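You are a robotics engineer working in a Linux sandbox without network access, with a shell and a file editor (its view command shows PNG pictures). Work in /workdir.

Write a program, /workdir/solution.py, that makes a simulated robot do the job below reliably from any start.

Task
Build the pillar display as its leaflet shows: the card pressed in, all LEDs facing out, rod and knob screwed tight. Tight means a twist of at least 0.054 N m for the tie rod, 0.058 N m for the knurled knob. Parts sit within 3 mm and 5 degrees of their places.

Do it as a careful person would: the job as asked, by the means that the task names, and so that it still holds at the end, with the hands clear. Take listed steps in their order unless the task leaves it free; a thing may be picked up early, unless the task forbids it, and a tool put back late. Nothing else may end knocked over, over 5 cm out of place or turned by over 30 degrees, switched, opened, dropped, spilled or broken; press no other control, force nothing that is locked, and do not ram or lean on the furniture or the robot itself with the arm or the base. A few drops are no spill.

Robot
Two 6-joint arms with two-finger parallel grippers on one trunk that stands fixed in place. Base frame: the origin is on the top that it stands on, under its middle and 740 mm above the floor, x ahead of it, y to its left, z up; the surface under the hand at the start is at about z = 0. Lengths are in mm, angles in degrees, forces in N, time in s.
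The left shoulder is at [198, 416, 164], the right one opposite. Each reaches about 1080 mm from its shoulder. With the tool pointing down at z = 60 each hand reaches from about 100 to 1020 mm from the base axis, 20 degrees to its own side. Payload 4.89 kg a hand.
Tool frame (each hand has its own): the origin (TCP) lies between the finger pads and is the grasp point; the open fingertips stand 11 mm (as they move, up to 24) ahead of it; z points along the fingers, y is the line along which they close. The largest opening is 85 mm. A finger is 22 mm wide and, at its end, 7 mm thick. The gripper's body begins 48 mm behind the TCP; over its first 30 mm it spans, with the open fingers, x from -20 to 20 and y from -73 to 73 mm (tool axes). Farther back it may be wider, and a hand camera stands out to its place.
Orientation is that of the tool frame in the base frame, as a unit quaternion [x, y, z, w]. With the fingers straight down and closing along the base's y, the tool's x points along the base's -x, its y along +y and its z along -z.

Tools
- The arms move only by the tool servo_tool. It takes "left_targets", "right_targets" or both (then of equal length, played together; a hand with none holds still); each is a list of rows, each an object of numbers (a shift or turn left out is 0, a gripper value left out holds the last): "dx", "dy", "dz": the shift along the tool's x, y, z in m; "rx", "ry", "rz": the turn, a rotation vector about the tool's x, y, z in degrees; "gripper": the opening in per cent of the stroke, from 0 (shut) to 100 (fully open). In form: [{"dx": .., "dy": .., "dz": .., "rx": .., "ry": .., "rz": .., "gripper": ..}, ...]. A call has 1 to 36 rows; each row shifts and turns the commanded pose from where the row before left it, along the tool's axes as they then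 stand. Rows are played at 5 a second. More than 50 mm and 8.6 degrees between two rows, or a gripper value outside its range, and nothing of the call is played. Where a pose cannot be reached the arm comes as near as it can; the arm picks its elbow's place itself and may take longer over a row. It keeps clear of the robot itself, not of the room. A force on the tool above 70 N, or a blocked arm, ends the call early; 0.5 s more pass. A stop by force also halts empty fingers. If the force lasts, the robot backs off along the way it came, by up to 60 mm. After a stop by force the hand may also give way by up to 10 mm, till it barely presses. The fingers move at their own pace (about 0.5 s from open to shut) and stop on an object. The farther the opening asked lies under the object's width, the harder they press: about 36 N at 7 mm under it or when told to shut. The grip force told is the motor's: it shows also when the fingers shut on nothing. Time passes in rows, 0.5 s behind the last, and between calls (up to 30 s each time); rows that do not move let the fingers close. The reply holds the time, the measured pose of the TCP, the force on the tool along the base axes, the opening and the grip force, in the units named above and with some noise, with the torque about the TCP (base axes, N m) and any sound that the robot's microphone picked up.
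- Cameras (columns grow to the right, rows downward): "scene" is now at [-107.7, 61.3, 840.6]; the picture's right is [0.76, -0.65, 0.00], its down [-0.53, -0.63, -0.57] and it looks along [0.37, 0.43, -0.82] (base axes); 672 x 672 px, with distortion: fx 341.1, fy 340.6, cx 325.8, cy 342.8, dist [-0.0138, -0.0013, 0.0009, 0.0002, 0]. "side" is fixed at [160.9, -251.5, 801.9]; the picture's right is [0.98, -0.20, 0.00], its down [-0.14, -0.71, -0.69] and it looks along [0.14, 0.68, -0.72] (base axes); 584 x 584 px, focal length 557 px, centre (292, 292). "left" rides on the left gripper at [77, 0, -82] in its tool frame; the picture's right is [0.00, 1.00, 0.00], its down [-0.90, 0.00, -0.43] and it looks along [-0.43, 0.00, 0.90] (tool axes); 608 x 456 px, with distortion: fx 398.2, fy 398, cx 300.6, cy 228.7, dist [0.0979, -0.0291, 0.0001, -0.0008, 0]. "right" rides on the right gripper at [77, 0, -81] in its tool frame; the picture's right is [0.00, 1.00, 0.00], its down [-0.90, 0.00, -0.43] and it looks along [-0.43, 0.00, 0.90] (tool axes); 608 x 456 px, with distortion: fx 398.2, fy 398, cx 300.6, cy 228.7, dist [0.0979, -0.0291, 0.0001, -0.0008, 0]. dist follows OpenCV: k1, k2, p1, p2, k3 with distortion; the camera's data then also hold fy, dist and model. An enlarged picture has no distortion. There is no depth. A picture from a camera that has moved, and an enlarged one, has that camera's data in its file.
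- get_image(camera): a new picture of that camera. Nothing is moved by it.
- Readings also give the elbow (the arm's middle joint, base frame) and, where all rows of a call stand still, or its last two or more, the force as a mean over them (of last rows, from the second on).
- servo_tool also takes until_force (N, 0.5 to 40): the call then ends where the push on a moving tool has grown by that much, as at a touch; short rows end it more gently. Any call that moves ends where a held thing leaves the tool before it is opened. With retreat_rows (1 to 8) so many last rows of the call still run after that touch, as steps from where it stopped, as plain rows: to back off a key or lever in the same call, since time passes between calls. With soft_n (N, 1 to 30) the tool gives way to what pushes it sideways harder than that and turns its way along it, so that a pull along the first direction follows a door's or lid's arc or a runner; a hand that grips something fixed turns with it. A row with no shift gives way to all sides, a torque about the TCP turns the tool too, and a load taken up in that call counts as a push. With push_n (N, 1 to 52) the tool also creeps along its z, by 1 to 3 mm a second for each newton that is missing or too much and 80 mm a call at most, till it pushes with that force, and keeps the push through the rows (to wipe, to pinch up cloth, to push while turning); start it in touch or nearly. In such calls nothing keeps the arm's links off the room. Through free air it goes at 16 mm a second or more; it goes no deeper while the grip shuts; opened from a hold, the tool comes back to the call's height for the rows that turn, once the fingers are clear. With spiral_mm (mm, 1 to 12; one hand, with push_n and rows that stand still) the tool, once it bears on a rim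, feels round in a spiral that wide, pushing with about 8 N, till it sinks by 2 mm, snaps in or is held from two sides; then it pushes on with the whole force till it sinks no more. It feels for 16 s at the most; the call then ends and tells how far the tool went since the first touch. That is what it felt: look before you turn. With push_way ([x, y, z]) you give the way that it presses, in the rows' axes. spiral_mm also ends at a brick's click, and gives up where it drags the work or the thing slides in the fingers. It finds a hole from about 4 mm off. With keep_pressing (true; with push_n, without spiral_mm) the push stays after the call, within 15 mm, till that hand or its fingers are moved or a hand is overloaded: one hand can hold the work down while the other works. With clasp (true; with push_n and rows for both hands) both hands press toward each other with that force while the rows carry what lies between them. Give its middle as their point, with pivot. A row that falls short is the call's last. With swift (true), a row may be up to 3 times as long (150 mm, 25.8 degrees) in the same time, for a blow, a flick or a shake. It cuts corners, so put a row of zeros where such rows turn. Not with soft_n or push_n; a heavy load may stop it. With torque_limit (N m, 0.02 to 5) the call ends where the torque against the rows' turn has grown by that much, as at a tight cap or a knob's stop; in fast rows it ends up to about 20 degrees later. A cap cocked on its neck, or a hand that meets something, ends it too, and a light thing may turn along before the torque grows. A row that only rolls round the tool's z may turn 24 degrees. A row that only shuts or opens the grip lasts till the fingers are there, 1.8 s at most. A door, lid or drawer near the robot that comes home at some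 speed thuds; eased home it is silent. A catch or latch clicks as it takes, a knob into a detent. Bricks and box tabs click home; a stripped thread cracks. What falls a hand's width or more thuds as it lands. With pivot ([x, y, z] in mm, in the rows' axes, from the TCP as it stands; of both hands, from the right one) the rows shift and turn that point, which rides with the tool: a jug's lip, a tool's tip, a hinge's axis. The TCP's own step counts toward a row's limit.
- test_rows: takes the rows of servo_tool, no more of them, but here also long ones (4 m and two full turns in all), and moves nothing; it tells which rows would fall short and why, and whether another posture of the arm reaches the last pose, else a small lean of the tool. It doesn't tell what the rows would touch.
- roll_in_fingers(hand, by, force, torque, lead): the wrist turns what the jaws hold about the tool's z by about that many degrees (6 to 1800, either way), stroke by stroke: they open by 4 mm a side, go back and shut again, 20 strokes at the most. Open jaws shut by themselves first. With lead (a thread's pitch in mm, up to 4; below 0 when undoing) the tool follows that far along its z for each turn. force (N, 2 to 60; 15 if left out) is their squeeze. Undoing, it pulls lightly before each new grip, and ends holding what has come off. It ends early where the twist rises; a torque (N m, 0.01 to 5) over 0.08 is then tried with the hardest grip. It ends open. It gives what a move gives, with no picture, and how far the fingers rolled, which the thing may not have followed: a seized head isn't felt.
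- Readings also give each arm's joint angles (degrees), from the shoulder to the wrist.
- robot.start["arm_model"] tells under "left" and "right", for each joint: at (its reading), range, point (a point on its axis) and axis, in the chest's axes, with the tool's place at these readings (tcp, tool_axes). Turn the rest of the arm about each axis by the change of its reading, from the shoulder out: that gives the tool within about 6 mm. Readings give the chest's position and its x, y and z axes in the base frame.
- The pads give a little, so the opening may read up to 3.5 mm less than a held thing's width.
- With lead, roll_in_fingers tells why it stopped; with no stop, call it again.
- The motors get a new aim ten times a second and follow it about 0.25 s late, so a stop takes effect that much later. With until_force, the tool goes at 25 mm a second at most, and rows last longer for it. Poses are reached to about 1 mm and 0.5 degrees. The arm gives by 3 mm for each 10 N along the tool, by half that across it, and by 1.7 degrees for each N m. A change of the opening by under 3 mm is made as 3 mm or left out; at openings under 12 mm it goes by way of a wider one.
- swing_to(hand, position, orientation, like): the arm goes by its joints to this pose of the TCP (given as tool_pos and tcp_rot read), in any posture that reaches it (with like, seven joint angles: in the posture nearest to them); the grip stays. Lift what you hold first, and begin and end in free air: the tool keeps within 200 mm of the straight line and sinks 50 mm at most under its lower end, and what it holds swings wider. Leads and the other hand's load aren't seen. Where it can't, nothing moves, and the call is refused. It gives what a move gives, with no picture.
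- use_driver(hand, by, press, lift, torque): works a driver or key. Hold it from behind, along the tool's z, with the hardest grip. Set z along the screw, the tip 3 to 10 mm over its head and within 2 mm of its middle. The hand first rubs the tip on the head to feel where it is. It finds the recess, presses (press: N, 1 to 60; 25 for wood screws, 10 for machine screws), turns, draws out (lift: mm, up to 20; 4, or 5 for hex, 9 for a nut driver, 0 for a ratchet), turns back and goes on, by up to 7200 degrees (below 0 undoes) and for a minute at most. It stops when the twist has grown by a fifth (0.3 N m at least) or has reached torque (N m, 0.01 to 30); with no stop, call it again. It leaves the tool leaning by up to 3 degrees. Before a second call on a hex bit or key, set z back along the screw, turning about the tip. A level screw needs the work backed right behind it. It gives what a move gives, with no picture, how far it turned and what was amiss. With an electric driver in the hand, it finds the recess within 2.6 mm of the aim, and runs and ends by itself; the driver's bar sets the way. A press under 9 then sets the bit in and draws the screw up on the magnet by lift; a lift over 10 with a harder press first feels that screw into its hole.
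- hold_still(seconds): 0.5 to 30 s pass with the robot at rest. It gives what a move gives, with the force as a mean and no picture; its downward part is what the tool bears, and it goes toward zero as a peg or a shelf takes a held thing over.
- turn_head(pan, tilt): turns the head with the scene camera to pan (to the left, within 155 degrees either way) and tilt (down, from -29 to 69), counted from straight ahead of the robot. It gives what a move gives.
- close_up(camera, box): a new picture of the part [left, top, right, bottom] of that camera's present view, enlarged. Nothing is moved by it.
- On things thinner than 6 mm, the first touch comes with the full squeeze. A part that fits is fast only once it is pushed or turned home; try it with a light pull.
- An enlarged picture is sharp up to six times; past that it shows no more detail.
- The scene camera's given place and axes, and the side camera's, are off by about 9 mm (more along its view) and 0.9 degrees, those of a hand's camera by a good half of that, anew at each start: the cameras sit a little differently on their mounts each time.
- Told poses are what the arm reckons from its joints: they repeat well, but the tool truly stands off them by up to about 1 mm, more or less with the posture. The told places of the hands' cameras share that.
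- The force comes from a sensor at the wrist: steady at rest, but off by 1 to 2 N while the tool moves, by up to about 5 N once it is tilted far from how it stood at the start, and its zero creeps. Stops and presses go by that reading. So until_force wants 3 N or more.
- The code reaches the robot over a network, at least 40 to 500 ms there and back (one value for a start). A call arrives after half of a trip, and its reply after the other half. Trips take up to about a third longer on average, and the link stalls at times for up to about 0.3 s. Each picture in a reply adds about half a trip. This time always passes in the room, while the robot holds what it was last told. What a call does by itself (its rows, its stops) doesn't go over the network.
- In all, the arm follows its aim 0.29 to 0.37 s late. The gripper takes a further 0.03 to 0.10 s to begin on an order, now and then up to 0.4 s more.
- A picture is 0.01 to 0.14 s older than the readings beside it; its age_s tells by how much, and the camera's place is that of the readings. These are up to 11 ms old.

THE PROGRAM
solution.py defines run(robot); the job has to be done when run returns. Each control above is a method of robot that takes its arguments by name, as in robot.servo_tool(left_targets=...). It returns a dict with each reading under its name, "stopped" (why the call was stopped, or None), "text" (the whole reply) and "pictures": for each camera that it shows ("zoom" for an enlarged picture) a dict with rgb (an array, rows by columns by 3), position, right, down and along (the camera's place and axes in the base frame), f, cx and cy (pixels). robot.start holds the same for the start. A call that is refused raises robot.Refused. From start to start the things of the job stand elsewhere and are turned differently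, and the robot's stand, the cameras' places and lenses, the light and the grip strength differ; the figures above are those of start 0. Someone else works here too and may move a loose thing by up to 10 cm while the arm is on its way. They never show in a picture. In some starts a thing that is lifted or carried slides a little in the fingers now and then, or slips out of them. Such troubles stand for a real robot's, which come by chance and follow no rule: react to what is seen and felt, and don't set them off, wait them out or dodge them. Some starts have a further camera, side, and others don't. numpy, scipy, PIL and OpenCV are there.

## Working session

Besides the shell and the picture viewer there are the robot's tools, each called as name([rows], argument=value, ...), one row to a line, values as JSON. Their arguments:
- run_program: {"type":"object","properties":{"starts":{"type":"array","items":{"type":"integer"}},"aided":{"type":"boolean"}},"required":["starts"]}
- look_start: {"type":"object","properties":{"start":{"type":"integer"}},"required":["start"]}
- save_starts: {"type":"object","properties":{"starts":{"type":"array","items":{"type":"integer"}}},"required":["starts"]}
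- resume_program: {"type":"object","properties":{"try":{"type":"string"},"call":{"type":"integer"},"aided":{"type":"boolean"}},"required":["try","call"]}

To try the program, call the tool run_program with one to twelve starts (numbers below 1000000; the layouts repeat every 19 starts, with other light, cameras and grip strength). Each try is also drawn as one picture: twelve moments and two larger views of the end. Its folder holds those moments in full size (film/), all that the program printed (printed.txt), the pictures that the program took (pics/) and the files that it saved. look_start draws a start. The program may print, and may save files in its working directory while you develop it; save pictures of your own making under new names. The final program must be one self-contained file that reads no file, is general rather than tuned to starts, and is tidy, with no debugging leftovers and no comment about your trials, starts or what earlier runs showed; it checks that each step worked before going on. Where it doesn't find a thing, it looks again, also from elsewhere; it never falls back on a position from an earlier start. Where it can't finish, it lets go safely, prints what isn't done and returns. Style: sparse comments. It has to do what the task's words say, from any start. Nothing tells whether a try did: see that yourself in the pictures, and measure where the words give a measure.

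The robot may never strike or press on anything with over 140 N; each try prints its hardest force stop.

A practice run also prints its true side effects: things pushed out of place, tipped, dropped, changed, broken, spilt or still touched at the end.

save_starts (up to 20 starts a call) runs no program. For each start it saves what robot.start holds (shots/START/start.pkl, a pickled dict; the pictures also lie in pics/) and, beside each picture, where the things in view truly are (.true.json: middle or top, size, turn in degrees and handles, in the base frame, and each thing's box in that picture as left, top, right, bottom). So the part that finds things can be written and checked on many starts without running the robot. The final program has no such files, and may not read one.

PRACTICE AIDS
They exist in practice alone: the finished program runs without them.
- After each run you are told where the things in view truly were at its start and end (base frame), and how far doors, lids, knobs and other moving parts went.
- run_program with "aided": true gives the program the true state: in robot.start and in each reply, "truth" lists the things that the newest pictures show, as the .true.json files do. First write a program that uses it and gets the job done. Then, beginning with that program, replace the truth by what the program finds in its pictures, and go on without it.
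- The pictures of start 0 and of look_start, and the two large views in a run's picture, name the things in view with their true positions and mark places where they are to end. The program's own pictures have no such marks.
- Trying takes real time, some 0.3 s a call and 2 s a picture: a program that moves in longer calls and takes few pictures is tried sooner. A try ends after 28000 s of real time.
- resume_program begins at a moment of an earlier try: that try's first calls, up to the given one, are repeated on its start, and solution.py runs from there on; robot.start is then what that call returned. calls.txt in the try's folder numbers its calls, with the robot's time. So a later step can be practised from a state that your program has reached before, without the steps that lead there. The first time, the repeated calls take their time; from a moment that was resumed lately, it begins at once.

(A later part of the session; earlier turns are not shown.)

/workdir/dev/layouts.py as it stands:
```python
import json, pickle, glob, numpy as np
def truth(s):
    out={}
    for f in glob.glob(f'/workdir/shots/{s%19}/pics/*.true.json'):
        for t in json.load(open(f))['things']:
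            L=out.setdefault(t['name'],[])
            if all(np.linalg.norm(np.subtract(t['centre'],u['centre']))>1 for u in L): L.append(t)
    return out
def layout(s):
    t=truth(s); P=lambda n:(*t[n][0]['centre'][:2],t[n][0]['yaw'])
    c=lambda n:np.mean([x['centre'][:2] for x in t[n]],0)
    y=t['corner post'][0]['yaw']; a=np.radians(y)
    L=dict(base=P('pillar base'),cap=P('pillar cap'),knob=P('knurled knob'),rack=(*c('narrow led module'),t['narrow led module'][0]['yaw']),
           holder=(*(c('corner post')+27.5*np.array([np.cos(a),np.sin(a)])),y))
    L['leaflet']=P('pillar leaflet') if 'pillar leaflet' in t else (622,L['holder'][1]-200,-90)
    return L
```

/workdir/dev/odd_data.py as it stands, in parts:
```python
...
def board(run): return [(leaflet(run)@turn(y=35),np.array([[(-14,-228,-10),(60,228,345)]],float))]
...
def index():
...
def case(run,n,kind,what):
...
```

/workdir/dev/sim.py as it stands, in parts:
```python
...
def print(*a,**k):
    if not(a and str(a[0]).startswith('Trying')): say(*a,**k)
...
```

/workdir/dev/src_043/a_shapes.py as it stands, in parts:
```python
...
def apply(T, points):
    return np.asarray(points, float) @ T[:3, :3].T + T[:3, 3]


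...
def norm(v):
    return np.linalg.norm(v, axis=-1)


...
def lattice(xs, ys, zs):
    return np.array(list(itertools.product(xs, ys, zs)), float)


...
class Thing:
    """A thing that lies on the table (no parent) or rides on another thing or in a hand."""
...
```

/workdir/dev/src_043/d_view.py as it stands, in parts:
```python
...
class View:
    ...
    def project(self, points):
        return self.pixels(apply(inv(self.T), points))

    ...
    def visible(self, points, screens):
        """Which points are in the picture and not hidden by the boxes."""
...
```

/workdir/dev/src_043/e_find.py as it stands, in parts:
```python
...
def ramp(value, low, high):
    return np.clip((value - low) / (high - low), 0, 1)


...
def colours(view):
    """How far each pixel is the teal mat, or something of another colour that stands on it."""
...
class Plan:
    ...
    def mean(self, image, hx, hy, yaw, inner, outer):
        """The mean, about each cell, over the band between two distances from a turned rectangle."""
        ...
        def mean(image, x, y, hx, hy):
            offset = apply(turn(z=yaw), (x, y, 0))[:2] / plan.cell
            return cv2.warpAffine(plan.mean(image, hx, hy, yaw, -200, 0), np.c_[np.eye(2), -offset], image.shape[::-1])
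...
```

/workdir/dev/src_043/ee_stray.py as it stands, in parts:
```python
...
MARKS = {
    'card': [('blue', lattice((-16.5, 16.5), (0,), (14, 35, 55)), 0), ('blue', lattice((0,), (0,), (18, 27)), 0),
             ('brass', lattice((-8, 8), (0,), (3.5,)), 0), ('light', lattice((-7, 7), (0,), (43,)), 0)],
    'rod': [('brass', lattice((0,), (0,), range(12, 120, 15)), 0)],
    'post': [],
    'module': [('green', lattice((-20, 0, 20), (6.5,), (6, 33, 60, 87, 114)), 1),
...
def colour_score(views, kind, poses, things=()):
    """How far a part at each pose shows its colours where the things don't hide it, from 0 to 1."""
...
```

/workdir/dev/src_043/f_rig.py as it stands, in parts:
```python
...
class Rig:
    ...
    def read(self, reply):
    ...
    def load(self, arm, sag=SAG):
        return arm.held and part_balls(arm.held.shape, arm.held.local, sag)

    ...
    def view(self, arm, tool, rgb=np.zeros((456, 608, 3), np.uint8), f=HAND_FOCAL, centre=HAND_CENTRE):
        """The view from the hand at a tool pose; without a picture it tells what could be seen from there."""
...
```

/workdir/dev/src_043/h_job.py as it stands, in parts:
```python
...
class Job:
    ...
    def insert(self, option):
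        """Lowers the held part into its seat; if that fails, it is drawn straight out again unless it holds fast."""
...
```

```bash
cd /workdir && export OMP_NUM_THREADS=1 OPENBLAS_NUM_THREADS=1; (timeout 1500 python3 dev/sim.py 4 60 > /tmp/sim0.txt 2>&1 &) ; cat /tmp/odd0.txt /tmp/odd1.txt; cat > dev/odd_feat.py <<'E'
import sys; sys.path.insert(0,'/workdir/dev')
from odd_data import *
import os; cv2.setNumThreads(1)
PALETTES = {'base': 'dark light', 'holder': 'light dark', 'rack': 'light dark', 'card': 'blue brass light dark', 'rod': 'brass light dark red',
            'post': 'dark light', 'module': 'dark light green', 'cap': 'red dark light', 'knob': 'dark light'}
def hull(view, points):
    return cv2.convexHull(np.clip(view.project(points), -9000, 9000).astype(np.int32))
def oddness(view, things, screens):
    odd = 0
    hulls=[(t.kind,hull(view, apply(t.T, lattice(*(b + [[-3], [3]]).T)))) for t in things for b in t.shape.boxes]
    for colour in ('red', 'dark', 'light', 'blue', 'green', 'brass'):
        image = colours(view)[colour].copy()
        for kind,h in hulls:
            if colour in PALETTES[kind]: cv2.fillConvexPoly(image, h, 0)
        odd = odd+image
    h,w=odd.shape
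    rays=np.c_[(lattice(np.linspace(6,h-8,57),np.linspace(6,w-8,76),(0,))[:,1::-1]-view.centre)/view.f,np.ones(57*76)]@view.T[:3,:3].T
    clear=view.visible(view.T[:3,3]-rays*view.T[2,3]/np.minimum(rays[:,2:],-0.1),screens).reshape(57,76)
    clear=cv2.resize(cv2.erode(np.float32(clear),np.ones((3,3))),(w,h))
    return np.minimum(odd,1)*clear
def sil(views,odds,part,T):
    s=np.zeros((2,3))
    for v,odd in zip(views,odds):
        def mask(boxes):
            m=np.zeros(odd.shape,np.uint8)
            for b in boxes: cv2.fillConvexPoly(m,hull(v,apply(T,lattice(*b.T))),1)
            return m>0
        grow=lambda d:mask(part.shape.boxes+[[-d],[d]])
        inner=mask(part.shape.screens); band=grow(5)&~grow(1.5); w=(norm(v.T[:3,3]-T[:3,3])/v.f)**2
        for k,m in enumerate((inner,band)): s[k]+=w*np.array([m.sum(),odd[m].sum(),colours(v)['mat'][m].sum()])
    return s
out=[]
for c in index():
    f=f'/tmp/odd/{c[0]}_{c[1]}.pkl'
    if not os.path.exists(f): continue
    views,th,tr,cc,seeds=case(*c); part=Thing(c[2],np.eye(4)); odds=[oddness(v,th,board(c[0])) for v in views]; H=[]
    for s,T in pickle.load(open(f,'rb')):
        if s<0.12: continue
        mid=apply(T,part.shape.bounds.mean(0)); d=dt=99
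        if tr:
            t=min(tr,key=lambda t:norm(t['centre']-mid)); tilt=math.degrees(math.acos(np.clip(T[2,2],-1,1))); d=norm(t['centre']-mid)
            dt=min(abs(tilt-t['tilt']),abs(180-tilt-t['tilt'])); 
            z=apply(T,lattice(*part.shape.bounds.T))[:,2]
            if c[2] in('module','card','cap'): dt=max(dt,np.abs(np.array([z.min(),z.max()])-t['foot_top_z']).max()/1.5)
        col=colour_score(views,c[2],T[None],th)[0] if MARKS[c[2]] else 1
        H.append(dict(s=s,d=d,dt=dt,col=col,sil=sil(views,odds,part,T),T=T))
    out.append((c,H,tr))
pickle.dump(out,open('/tmp/oddfeat.pkl','wb'))
E
timeout 560 python3 dev/odd_feat.py; cat /tmp/sim0.txt | cut -c1-220
```

```text
4 L13 k11 knob up [324. 202.] d33 ok 3s steps 2 
5 L12 k9 module lean [452. 360.] d1 ok 7s steps 4 
6 L8 k6 module flat [353. 555.] d2 ok 5s steps 4 
7 L17 k7 module flat [110. 127.] d13 ok 6s steps 4 
8 L13 k3 post flat [308. 248.] d13 ok 3s steps 3 
9 L8 k10 cap up [188. 778.] d8 ok 3s steps 3 
10 L14 k11 knob up [ 307. -239.] d47 ok 7s steps 2 
11 L2 k1 rod lean [426. -13.] d1 ok 7s steps 5 
```

```bash
cd /workdir && cat > dev/odd_eval.py <<'E'
import pickle,numpy as np,sys
R=pickle.load(open('/tmp/oddfeat.pkl','rb')); ramp=lambda v,a,b:np.clip((v-a)/(b-a),0,1)
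def feats(h):
    (n,o,m),(n2,o2,m2)=h['sil']; return o/(n+50),m/(n+50),o2/(n2+50),m2/(n2+50)
def new(h,kind):
    si,mi,so,mo=feats(h); sup=h['s']/(0.4+0.6*h['col'])
    if kind=='post': return sup*(1-so)
    return h['s']*(1-so)**1.5*(1-mi)**1.5*(0.6+0.4*ramp(si,0.03,0.4))
for kind in sys.argv[1:]:
    bad=[0,0]
    for c,H,tr in R:
        if c[2]!=kind or not H: continue
        ok=lambda h:h['d']<3.5 and h['dt']<4.5; near=lambda h:h['d']<7 and h['dt']<10
        g=[h for h in H if ok(h)]; w=[h for h in H if not near(h)]
        f=lambda L,k:'   -' if not L else f'{max(map(k,L)):.2f}'
        k0=lambda h:h['s']; k1=lambda h:new(h,kind)
        show=lambda L:'' if not L else ' '.join(f'{x:.2f}' for x in (max(L,key=k1)['col'],*feats(max(L,key=k1))[:3]))+f" d{max(L,key=k1)['d']:.0f}"
        print(c[0][1:3],c[0][-2:],c[1],c[3],[t['tilt'] for t in tr],'old',f(g,k0),f(w,k0),'new',f(g,k1),f(w,k1),'|',show(g),'|',show(w),'  <<<' if w and (not g or k1(max(w,key=k1))>k1(max(g,key=k1))) and k1(max(w,key=k1))>0.25 else '')
E
python3 dev/odd_eval.py module
```

```text
34 45 64 drop [68] old 0.71 0.54 new 0.60 0.37 | 0.96 0.57 0.11 0.00 d1 | 0.90 0.51 0.14 0.09 d8 
34 45 72 drop [68, 114] old 0.68 0.46 new 0.55 0.32 | 0.90 0.69 0.09 0.04 d1 | 0.85 0.82 0.06 0.17 d7 
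34 45 103 drop [68, 113, 107] old 0.71 0.52 new 0.68 0.30 | 0.99 0.91 0.02 0.01 d0 | 0.96 0.80 0.06 0.21 d8 
34 47 69 drop [92] old 0.58 0.42 new 0.56 0.34 | 0.89 0.87 0.02 0.00 d2 | 0.82 0.84 0.06 0.02 d10 
34 47 113 drop [78, 101] old 0.67 0.50 new 0.50 0.30 | 0.99 0.95 0.01 0.17 d0 | 0.99 0.90 0.02 0.27 d13 
34 51 76 drop [0] old 0.47 0.48 new 0.39 0.37 | 0.85 0.37 0.08 0.00 d3 | 0.93 0.33 0.06 0.05 d9 
34 51 87 drop [110, 105] old    - 0.38 new    - 0.29 |  | 0.85 0.80 0.09 0.09 d14   <<<
34 51 120 drop [110, 105, 0] old 0.53 0.46 new 0.45 0.35 | 0.93 0.88 0.03 0.07 d3 | 0.96 0.59 0.07 0.11 d9 
34 52 89 drop [90] old 0.70 0.50 new 0.57 0.37 | 0.99 0.95 0.04 0.09 d2 | 0.95 0.91 0.08 0.11 d7 
34 52 107 drop [90, 90] old 0.64 0.45 new 0.61 0.27 | 0.90 0.94 0.02 0.00 d1 | 0.88 0.91 0.07 0.24 d10 
34 52 130 drop [90, 90, 104] old 0.63 0.42 new 0.50 0.27 | 0.95 0.92 0.05 0.08 d3 | 0.79 0.88 0.10 0.16 d10 
35 44 101 far [0] old 0.67 0.51 new 0.65 0.48 | 0.96 0.49 0.03 0.00 d1 | 0.95 0.50 0.03 0.01 d8 
35 44 102 near [0] old 0.48 0.34 new 0.46 0.27 | 0.94 0.52 0.02 0.00 d1 | 0.89 0.45 0.08 0.08 d9 
35 48 67 far [0] old    - 0.43 new    - 0.38 |  | 0.81 0.38 0.07 0.01 d13   <<<
35 48 68 near [0] old 0.44 0.35 new 0.40 0.33 | 0.84 0.54 0.07 0.00 d1 | 0.71 0.56 0.03 0.01 d14 
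35 48 89 far [0] old 0.62 0.40 new 0.48 0.21 | 0.83 0.77 0.15 0.00 d1 | 0.93 0.00 0.07 0.00 d100 
35 48 90 near [0] old 0.43 0.31 new 0.37 0.13 | 0.69 0.80 0.10 0.00 d1 | 0.75 0.60 0.24 0.25 d37 
38 74 87 far [0] old 0.64 0.38 new 0.60 0.31 | 0.96 0.50 0.04 0.00 d1 | 0.96 0.44 0.05 0.07 d8 
38 74 88 near [0] old 0.50 0.39 new 0.47 0.31 | 0.96 0.53 0.04 0.00 d1 | 0.96 0.45 0.15 0.00 d16 
43 71 99 far [90] old 0.61 0.47 new 0.56 0.36 | 0.96 0.67 0.05 0.00 d2 | 0.94 0.56 0.06 0.08 d9 
43 71 100 near [90] old 0.65 0.43 new 0.63 0.31 | 0.99 0.96 0.01 0.00 d1 | 0.96 0.83 0.02 0.09 d8 
43 71 101 far [90] old 0.59 0.42 new 0.55 0.37 | 0.98 0.87 0.04 0.00 d1 | 0.97 0.75 0.02 0.05 d8 
43 71 102 near [90] old 0.61 0.40 new 0.59 0.31 | 0.99 0.95 0.01 0.00 d1 | 0.94 0.79 0.05 0.09 d9 
43 71 103 far [90, 0] old    - 0.45 new    - 0.35 |  | 0.88 0.65 0.12 0.04 d6   <<<
43 71 104 near [90, 0] old    - 0.38 new    - 0.31 |  | 0.88 0.82 0.04 0.10 d13   <<<
43 71 111 far [90, 0] old 0.53 0.44 new 0.29 0.35 | 0.84 0.12 0.01 0.14 d3 | 0.86 0.63 0.08 0.02 d9   <<<
43 71 112 near [90, 0] old 0.36 0.22 new 0.26 0.14 | 0.53 0.29 0.02 0.13 d1 | 0.44 0.28 0.07 0.13 d9 
43 71 114 far [90, 0] old 0.39 0.39 new 0.24 0.35 | 0.73 0.24 0.02 0.17 d2 | 0.88 0.61 0.05 0.02 d9   <<<
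43 71 115 near [90, 0] old 0.38 0.35 new 0.26 0.32 | 0.50 0.31 0.02 0.15 d1 | 0.85 0.57 0.05 0.00 d19   <<<
43 71 125 far [90, 0] old 0.60 0.50 new 0.57 0.35 | 0.99 0.56 0.03 0.00 d1 | 0.98 0.56 0.07 0.16 d14 
43 71 126 near [90, 0] old 0.53 0.41 new 0.52 0.33 | 0.99 0.94 0.01 0.00 d0 | 0.88 0.82 0.04 0.10 d11 
43 71 130 far [90, 0] old 0.63 0.44 new 0.60 0.36 | 0.95 0.95 0.04 0.00 d1 | 0.88 0.91 0.08 0.05 d10 
43 71 131 near [90, 0] old 0.58 0.34 new 0.57 0.25 | 0.97 0.97 0.01 0.00 d1 | 0.90 0.91 0.07 0.04 d8 
43 71 172 far [90, 0] old 0.55 0.35 new 0.51 0.25 | 0.70 0.94 0.04 0.00 d2 | 0.65 0.91 0.07 0.15 d9 
43 71 173 near [90, 0] old 0.23 0.29 new 0.23 0.17 | 0.23 0.85 0.01 0.00 d3 | 0.17 0.77 0.10 0.08 d9 
43 78 87 far [90] old 0.53 0.43 new 0.49 0.37 | 0.71 0.85 0.05 0.00 d2 | 0.68 0.82 0.08 0.00 d9 
43 78 88 near [90] old    - 0.40 new    - 0.25 |  | 0.40 0.91 0.07 0.21 d13 
43 78 90 far [90] old 0.53 0.29 new 0.49 0.16 | 0.55 0.93 0.05 0.00 d2 | 0.75 0.00 0.04 0.00 d226 
43 78 91 near [90] old    - 0.47 new    - 0.24 |  | 0.43 0.91 0.08 0.24 d16 
43 78 93 far [90] old 0.53 0.29 new 0.50 0.11 | 0.61 0.92 0.03 0.00 d2 | 0.83 0.00 0.15 0.00 d162 
43 78 94 near [90] old    - 0.36 new    - 0.08 |  | 0.45 0.29 0.42 0.31 d99 
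43 78 96 far [90] old 0.58 0.33 new 0.55 0.18 | 0.68 0.92 0.04 0.00 d2 | 0.77 0.00 0.05 0.00 d234 
43 78 97 near [90] old    - 0.38 new    - 0.23 |  | 0.41 0.90 0.08 0.20 d14 
43 78 99 far [90] old 0.53 0.44 new 0.50 0.38 | 0.65 0.93 0.04 0.00 d2 | 0.66 0.92 0.06 0.04 d5 
43 78 100 near [90] old    - 0.38 new    - 0.10 |  | 0.50 0.36 0.37 0.24 d99 
43 78 102 far [90] old 0.58 0.40 new 0.54 0.30 | 0.64 0.92 0.04 0.00 d2 | 0.60 0.86 0.11 0.07 d8 
43 78 103 near [90] old    - 0.38 new    - 0.23 |  | 0.45 0.90 0.09 0.20 d14 
43 78 104 near [90] old    - 0.38 new    - 0.17 |  | 0.56 0.00 0.04 0.00 d297 
43 78 106 far [90] old    - 0.40 new    - 0.21 |  | 0.85 0.00 0.06 0.00 d229 
43 78 107 near [90] old    - 0.25 new    - 0.14 |  | 0.49 0.00 0.06 0.00 d300 
43 78 108 far [90] old    - 0.39 new    - 0.20 |  | 0.90 0.00 0.09 0.00 d266 
43 78 109 near [90] old    - 0.36 new    - 0.19 |  | 0.93 0.00 0.08 0.00 d230 
43 78 110 far [90] old 0.55 0.42 new 0.53 0.34 | 0.69 0.74 0.03 0.00 d3 | 0.64 0.72 0.08 0.02 d14 
43 78 111 near [90] old    - 0.38 new    - 0.14 |  | 0.44 0.77 0.16 0.39 d38 
43 78 113 far [90] old 0.58 0.40 new 0.55 0.31 | 0.68 0.81 0.04 0.00 d1 | 0.64 0.77 0.09 0.06 d8 
43 80 114 far [90] old    - 0.44 new    - 0.24 |  | 0.83 0.00 0.06 0.00 d180 
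43 80 115 near [90] old    - 0.33 new    - 0.17 |  | 0.83 0.00 0.05 0.00 d155 
43 80 116 near [90] old    - 0.31 new    - 0.14 |  | 0.67 0.02 0.05 0.01 d162 
43 80 117 far [90] old 0.52 0.46 new 0.42 0.36 | 0.57 0.25 0.02 0.00 d0 | 0.53 0.25 0.03 0.00 d10 
43 80 118 near [90] old    - 0.35 new    - 0.18 |  | 0.32 0.14 0.05 0.07 d30 
43 80 120 far [90] old 0.51 0.40 new 0.42 0.27 | 0.55 0.26 0.02 0.00 d2 | 0.51 0.22 0.02 0.10 d9 
43 80 121 near [90] old    - 0.35 new    - 0.18 |  | 0.73 0.00 0.02 0.00 d115 
43 80 122 far [90] old 0.49 0.43 new 0.40 0.22 | 0.56 0.26 0.03 0.00 d1 | 0.83 0.01 0.10 0.00 d165 
43 80 123 near [90] old    - 0.45 new    - 0.19 |  | 0.28 0.49 0.21 0.09 d23 
43 80 125 far [90] old    - 0.35 new    - 0.18 |  | 0.90 0.00 0.06 0.00 d167 
43 80 126 near [90] old    - 0.31 new    - 0.17 |  | 0.92 0.00 0.06 0.00 d172 
43 80 127 far [90] old    - 0.45 new    - 0.20 |  | 0.85 0.00 0.04 0.01 d155 
```

```bash
cd /workdir && python3 dev/odd_eval.py card post rod cap | cut -c1-150 | awk '{print}' | awk 'NR%2==1 || /<<</' | head -64; cat /tmp/sim0.txt | tail -n +9 | cut -c1-220
```

```text
34 45 14 drop [24] old 0.41 0.34 new 0.41 0.31 | 0.49 0.39 0.00 0.00 d1 | 0.41 0.34 0.00 0.02 d14 
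34 51 21 drop [24] old 0.34 0.28 new 0.27 0.19 | 0.44 0.25 0.02 0.02 d3 | 0.37 0.21 0.04 0.05 d7 
36 49 20 far [90] old 0.82 0.50 new 0.81 0.39 | 0.98 0.74 0.00 0.01 d1 | 0.59 0.65 0.00 0.15 d7 
36 55 13 far [90] old 0.74 0.59 new 0.71 0.53 | 0.89 0.96 0.01 0.01 d1 | 0.85 0.96 0.02 0.05 d2 
36 56 12 far [90] old 0.76 0.45 new 0.73 0.31 | 0.89 0.96 0.02 0.01 d2 | 0.55 0.88 0.08 0.15 d9 
37 49 23 far [90] old 0.52 0.32 new 0.34 0.22 | 0.66 0.58 0.24 0.01 d2 | 0.56 0.60 0.19 0.02 d8 
37 54 20 far [175] old 0.38 0.29 new 0.35 0.26 | 0.59 0.40 0.02 0.02 d1 | 0.42 0.37 0.02 0.03 d9 
37 55 15 far [180] old    - 0.23 new    - 0.14 |  | 0.23 0.00 0.01 0.00 d179 
37 55 17 far [180] old    - 0.24 new    - 0.11 |  | 0.18 0.00 0.00 0.00 d303 
43 58 11 far [90] old 0.77 0.45 new 0.74 0.32 | 0.99 0.93 0.02 0.01 d1 | 0.56 0.87 0.10 0.11 d7 
43 58 33 far [90] old 0.79 0.40 new 0.77 0.25 | 0.94 0.97 0.01 0.00 d2 | 0.72 0.92 0.06 0.21 d9 
43 68 15 far [1] old 0.49 0.37 new 0.36 0.24 | 0.57 0.15 0.00 0.00 d2 | 0.55 0.10 0.00 0.03 d8 
43 71 13 far [90] old 0.74 0.40 new 0.73 0.31 | 0.99 0.73 0.00 0.01 d2 | 0.64 0.62 0.00 0.17 d7 
43 71 19 far [90] old 0.74 0.42 new 0.74 0.27 | 0.95 0.98 0.00 0.00 d1 | 0.75 0.94 0.04 0.22 d11 
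43 71 22 far [90] old 0.78 0.40 new 0.77 0.28 | 0.95 0.98 0.00 0.00 d1 | 0.81 0.95 0.03 0.19 d7 
43 78 17 far [90] old 0.83 0.46 new 0.81 0.35 | 0.99 0.86 0.01 0.01 d1 | 0.88 0.85 0.02 0.14 d4 
43 78 25 far [90] old 0.81 0.42 new 0.80 0.27 | 0.99 0.98 0.00 0.00 d1 | 0.86 0.95 0.04 0.22 d10 
43 79 16 far [90] old 0.67 0.30 new 0.66 0.15 | 0.95 0.98 0.01 0.01 d2 | 0.72 0.91 0.07 0.32 d14 
43 79 21 far [90] old 0.73 0.37 new 0.71 0.22 | 0.97 0.98 0.01 0.01 d2 | 0.83 0.93 0.06 0.24 d14 
43 80 11 far [90] old 0.73 0.48 new 0.70 0.35 | 0.96 0.97 0.02 0.02 d2 | 0.80 0.95 0.04 0.15 d4 
43 80 16 far [90] old 0.80 0.49 new 0.77 0.39 | 0.99 0.97 0.02 0.01 d2 | 0.87 0.94 0.04 0.10 d6 
43 80 27 far [24] old 0.50 0.39 new 0.49 0.35 | 0.54 0.52 0.00 0.00 d0 | 0.48 0.47 0.06 0.01 d9 
34 45 36 drop [0] old 0.77 0.42 new 0.77 0.39 | 1.00 0.34 0.59 0.00 d0 | 1.00 0.25 0.69 0.07 d7 
34 45 87 drop [0, 0, 0] old 0.78 0.55 new 0.77 0.54 | 1.00 0.19 0.14 0.01 d1 | 1.00 0.17 0.19 0.01 d8 
34 47 61 drop [0, 0] old 0.69 0.50 new 0.68 0.46 | 1.00 0.43 0.54 0.01 d1 | 1.00 0.13 0.19 0.07 d10 
34 51 43 drop [90] old 0.63 0.53 new 0.60 0.49 | 1.00 0.85 0.14 0.06 d3 | 1.00 0.77 0.23 0.00 d10 
34 51 58 drop [90, 64] old    - 0.59 new    - 0.59 |  | 1.00 0.61 0.16 0.01 d9   <<<
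34 51 102 drop [90, 64, 0] old 0.46 0.60 new 0.44 0.52 | 1.00 0.80 0.20 0.03 d3 | 1.00 0.78 0.22 0.13 d8   <<<
34 52 71 drop [0, 0] old 0.74 0.54 new 0.68 0.52 | 1.00 0.12 0.08 0.07 d1 | 1.00 0.65 0.33 0.04 d146 
35 44 37 far [0] old 0.58 0.50 new 0.58 0.50 | 1.00 0.21 0.32 0.01 d1 | 1.00 0.00 0.19 0.00 d208 
35 44 41 far [0] old 0.68 0.47 new 0.68 0.47 | 1.00 0.27 0.15 0.00 d1 | 1.00 0.25 0.23 0.00 d12 
38 71 43 far [0] old 0.41 0.38 new 0.41 0.38 | 1.00 0.16 0.12 0.00 d3 | 1.00 0.13 0.13 0.00 d13 
40 78 43 far [0] old 0.63 0.40 new 0.63 0.39 | 1.00 0.20 0.78 0.00 d1 | 1.00 0.16 0.81 0.02 d8 
43 68 46 far [0] old 0.67 0.46 new 0.67 0.44 | 1.00 0.12 0.10 0.00 d1 | 1.00 0.09 0.10 0.03 d22 
43 71 46 far [0] old 0.69 0.47 new 0.69 0.47 | 1.00 0.32 0.18 0.00 d1 | 1.00 0.00 0.01 0.00 d208 
43 71 65 far [0] old 0.65 0.43 new 0.65 0.43 | 1.00 0.20 0.24 0.00 d1 | 1.00 0.00 0.07 0.00 d285 
43 80 67 far [0] old 0.47 0.50 new 0.47 0.50 | 1.00 0.19 0.30 0.00 d2 | 1.00 0.00 0.00 0.00 d137   <<<
43 80 68 near [0] old    - 0.47 new    - 0.47 |  | 1.00 0.00 0.00 0.00 d139   <<<
43 80 69 far [0] old 0.75 0.55 new 0.74 0.53 | 1.00 0.07 0.22 0.01 d1 | 1.00 0.03 0.18 0.04 d7 
34 47 31 drop [19] old 0.70 0.56 new 0.69 0.52 | 0.95 0.76 0.01 0.00 d1 | 0.84 0.70 0.03 0.02 d18 
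34 52 43 drop [62] old 0.65 0.49 new 0.63 0.38 | 0.98 0.87 0.02 0.00 d3 | 0.98 0.76 0.14 0.02 d11 
35 48 29 near [8] old 0.64 0.27 new 0.64 0.25 | 0.76 0.72 0.00 0.00 d1 | 0.68 0.66 0.05 0.00 d10 
37 56 25 near [95] old 0.53 0.51 new 0.53 0.49 | 0.98 0.83 0.00 0.00 d2 | 0.98 0.83 0.01 0.00 d24 
38 64 26 near [8] old 0.70 0.28 new 0.70 0.24 | 0.77 0.73 0.00 0.00 d1 | 0.67 0.61 0.10 0.00 d12 
43 78 40 near [90] old 0.51 0.50 new 0.48 0.48 | 0.98 0.96 0.02 0.00 d0 | 0.98 0.87 0.01 0.01 d27 
43 80 38 near [93] old 0.62 0.60 new 0.62 0.60 | 0.98 0.85 0.00 0.00 d1 | 0.98 0.92 0.00 0.00 d26 
43 80 44 near [90] old 0.51 0.47 new 0.44 0.39 | 0.98 0.87 0.08 0.00 d3 | 0.98 0.85 0.10 0.01 d26 
34 51 135 drop [0] old 0.61 0.38 new 0.52 0.32 | 0.98 1.00 0.00 0.09 d3 | 0.98 0.98 0.02 0.10 d8 
35 48 135 far [0] old 0.86 0.34 new 0.79 0.22 | 0.98 1.00 0.00 0.06 d2 | 0.88 0.94 0.06 0.19 d5 
38 74 100 far [0] old 0.90 0.39 new 0.81 0.29 | 0.98 1.00 0.00 0.06 d1 | 0.89 0.95 0.05 0.14 d15 
42 78 16 far [0] old 0.81 0.37 new 0.72 0.23 | 0.98 1.00 0.00 0.08 d1 | 0.79 0.91 0.09 0.21 d10 
42 78 18 far [0] old 0.85 0.82 new 0.83 0.81 | 0.98 0.95 0.00 0.01 d0 | 0.98 0.95 0.00 0.01 d14 
42 78 20 far [0] old 0.81 0.46 new 0.78 0.38 | 0.98 0.99 0.00 0.03 d1 | 0.98 0.98 0.00 0.11 d2 
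42 80 16 far [] old    - 0.67 new    - 0.64 |  | 0.97 0.72 0.00 0.03 d99   <<<
42 96 7 near [155] old 0.79 0.57 new 0.79 0.57 | 0.97 0.99 0.00 0.00 d0 | 0.97 0.99 0.00 0.00 d14 
42 98 11 near [0] old 0.76 0.34 new 0.76 0.31 | 0.97 1.00 0.00 0.00 d1 | 0.97 0.96 0.03 0.03 d7 
42 98 13 near [6] old 0.77 0.74 new 0.77 0.74 | 0.97 0.99 0.00 0.00 d1 | 0.97 0.99 0.00 0.00 d14 
12 L11 k3 post flat [196. 574.] d4 ok 8s steps 5 
```

```bash
cd /workdir && pkill -f dev/sim.py; export OMP_NUM_THREADS=1 OPENBLAS_NUM_THREADS=1; (timeout 1500 python3 dev/sim.py 14 60 > /tmp/sim0.txt 2>&1 &) ; timeout 100 python3 -X faulthandler -c "
import faulthandler,sys; faulthandler.dump_traceback_later(60,exit=True); sys.argv=['x','13','14','v']; exec(open('dev/sim.py').read())" 2>&1 | tail -22
```

```text
   1 choose cap left 1.7 base [  0.   0. 148.] 34 14
   5 trouble no place to look from
   5 choose cap left 1.7 base [  0.   0. 148.] 34 14
   10 trouble no place to look from
   10 choose cap left 1.7 base [  0.   0. 148.] 34 14
   14 trouble no place to look from
   14 choose cap left 1.7 base [  0.   0. 148.] 34 14
   18 trouble no place to look from
   18 choose cap left 1.7 base [  0.   0. 148.] 34 14
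   22 trouble no place to look from
   22 choose cap left 1.7 base [  0.   0. 148.] 34 14
13 L17 k10 FAIL no place to look from 27s steps 6 {'no place to look from': 5}
```

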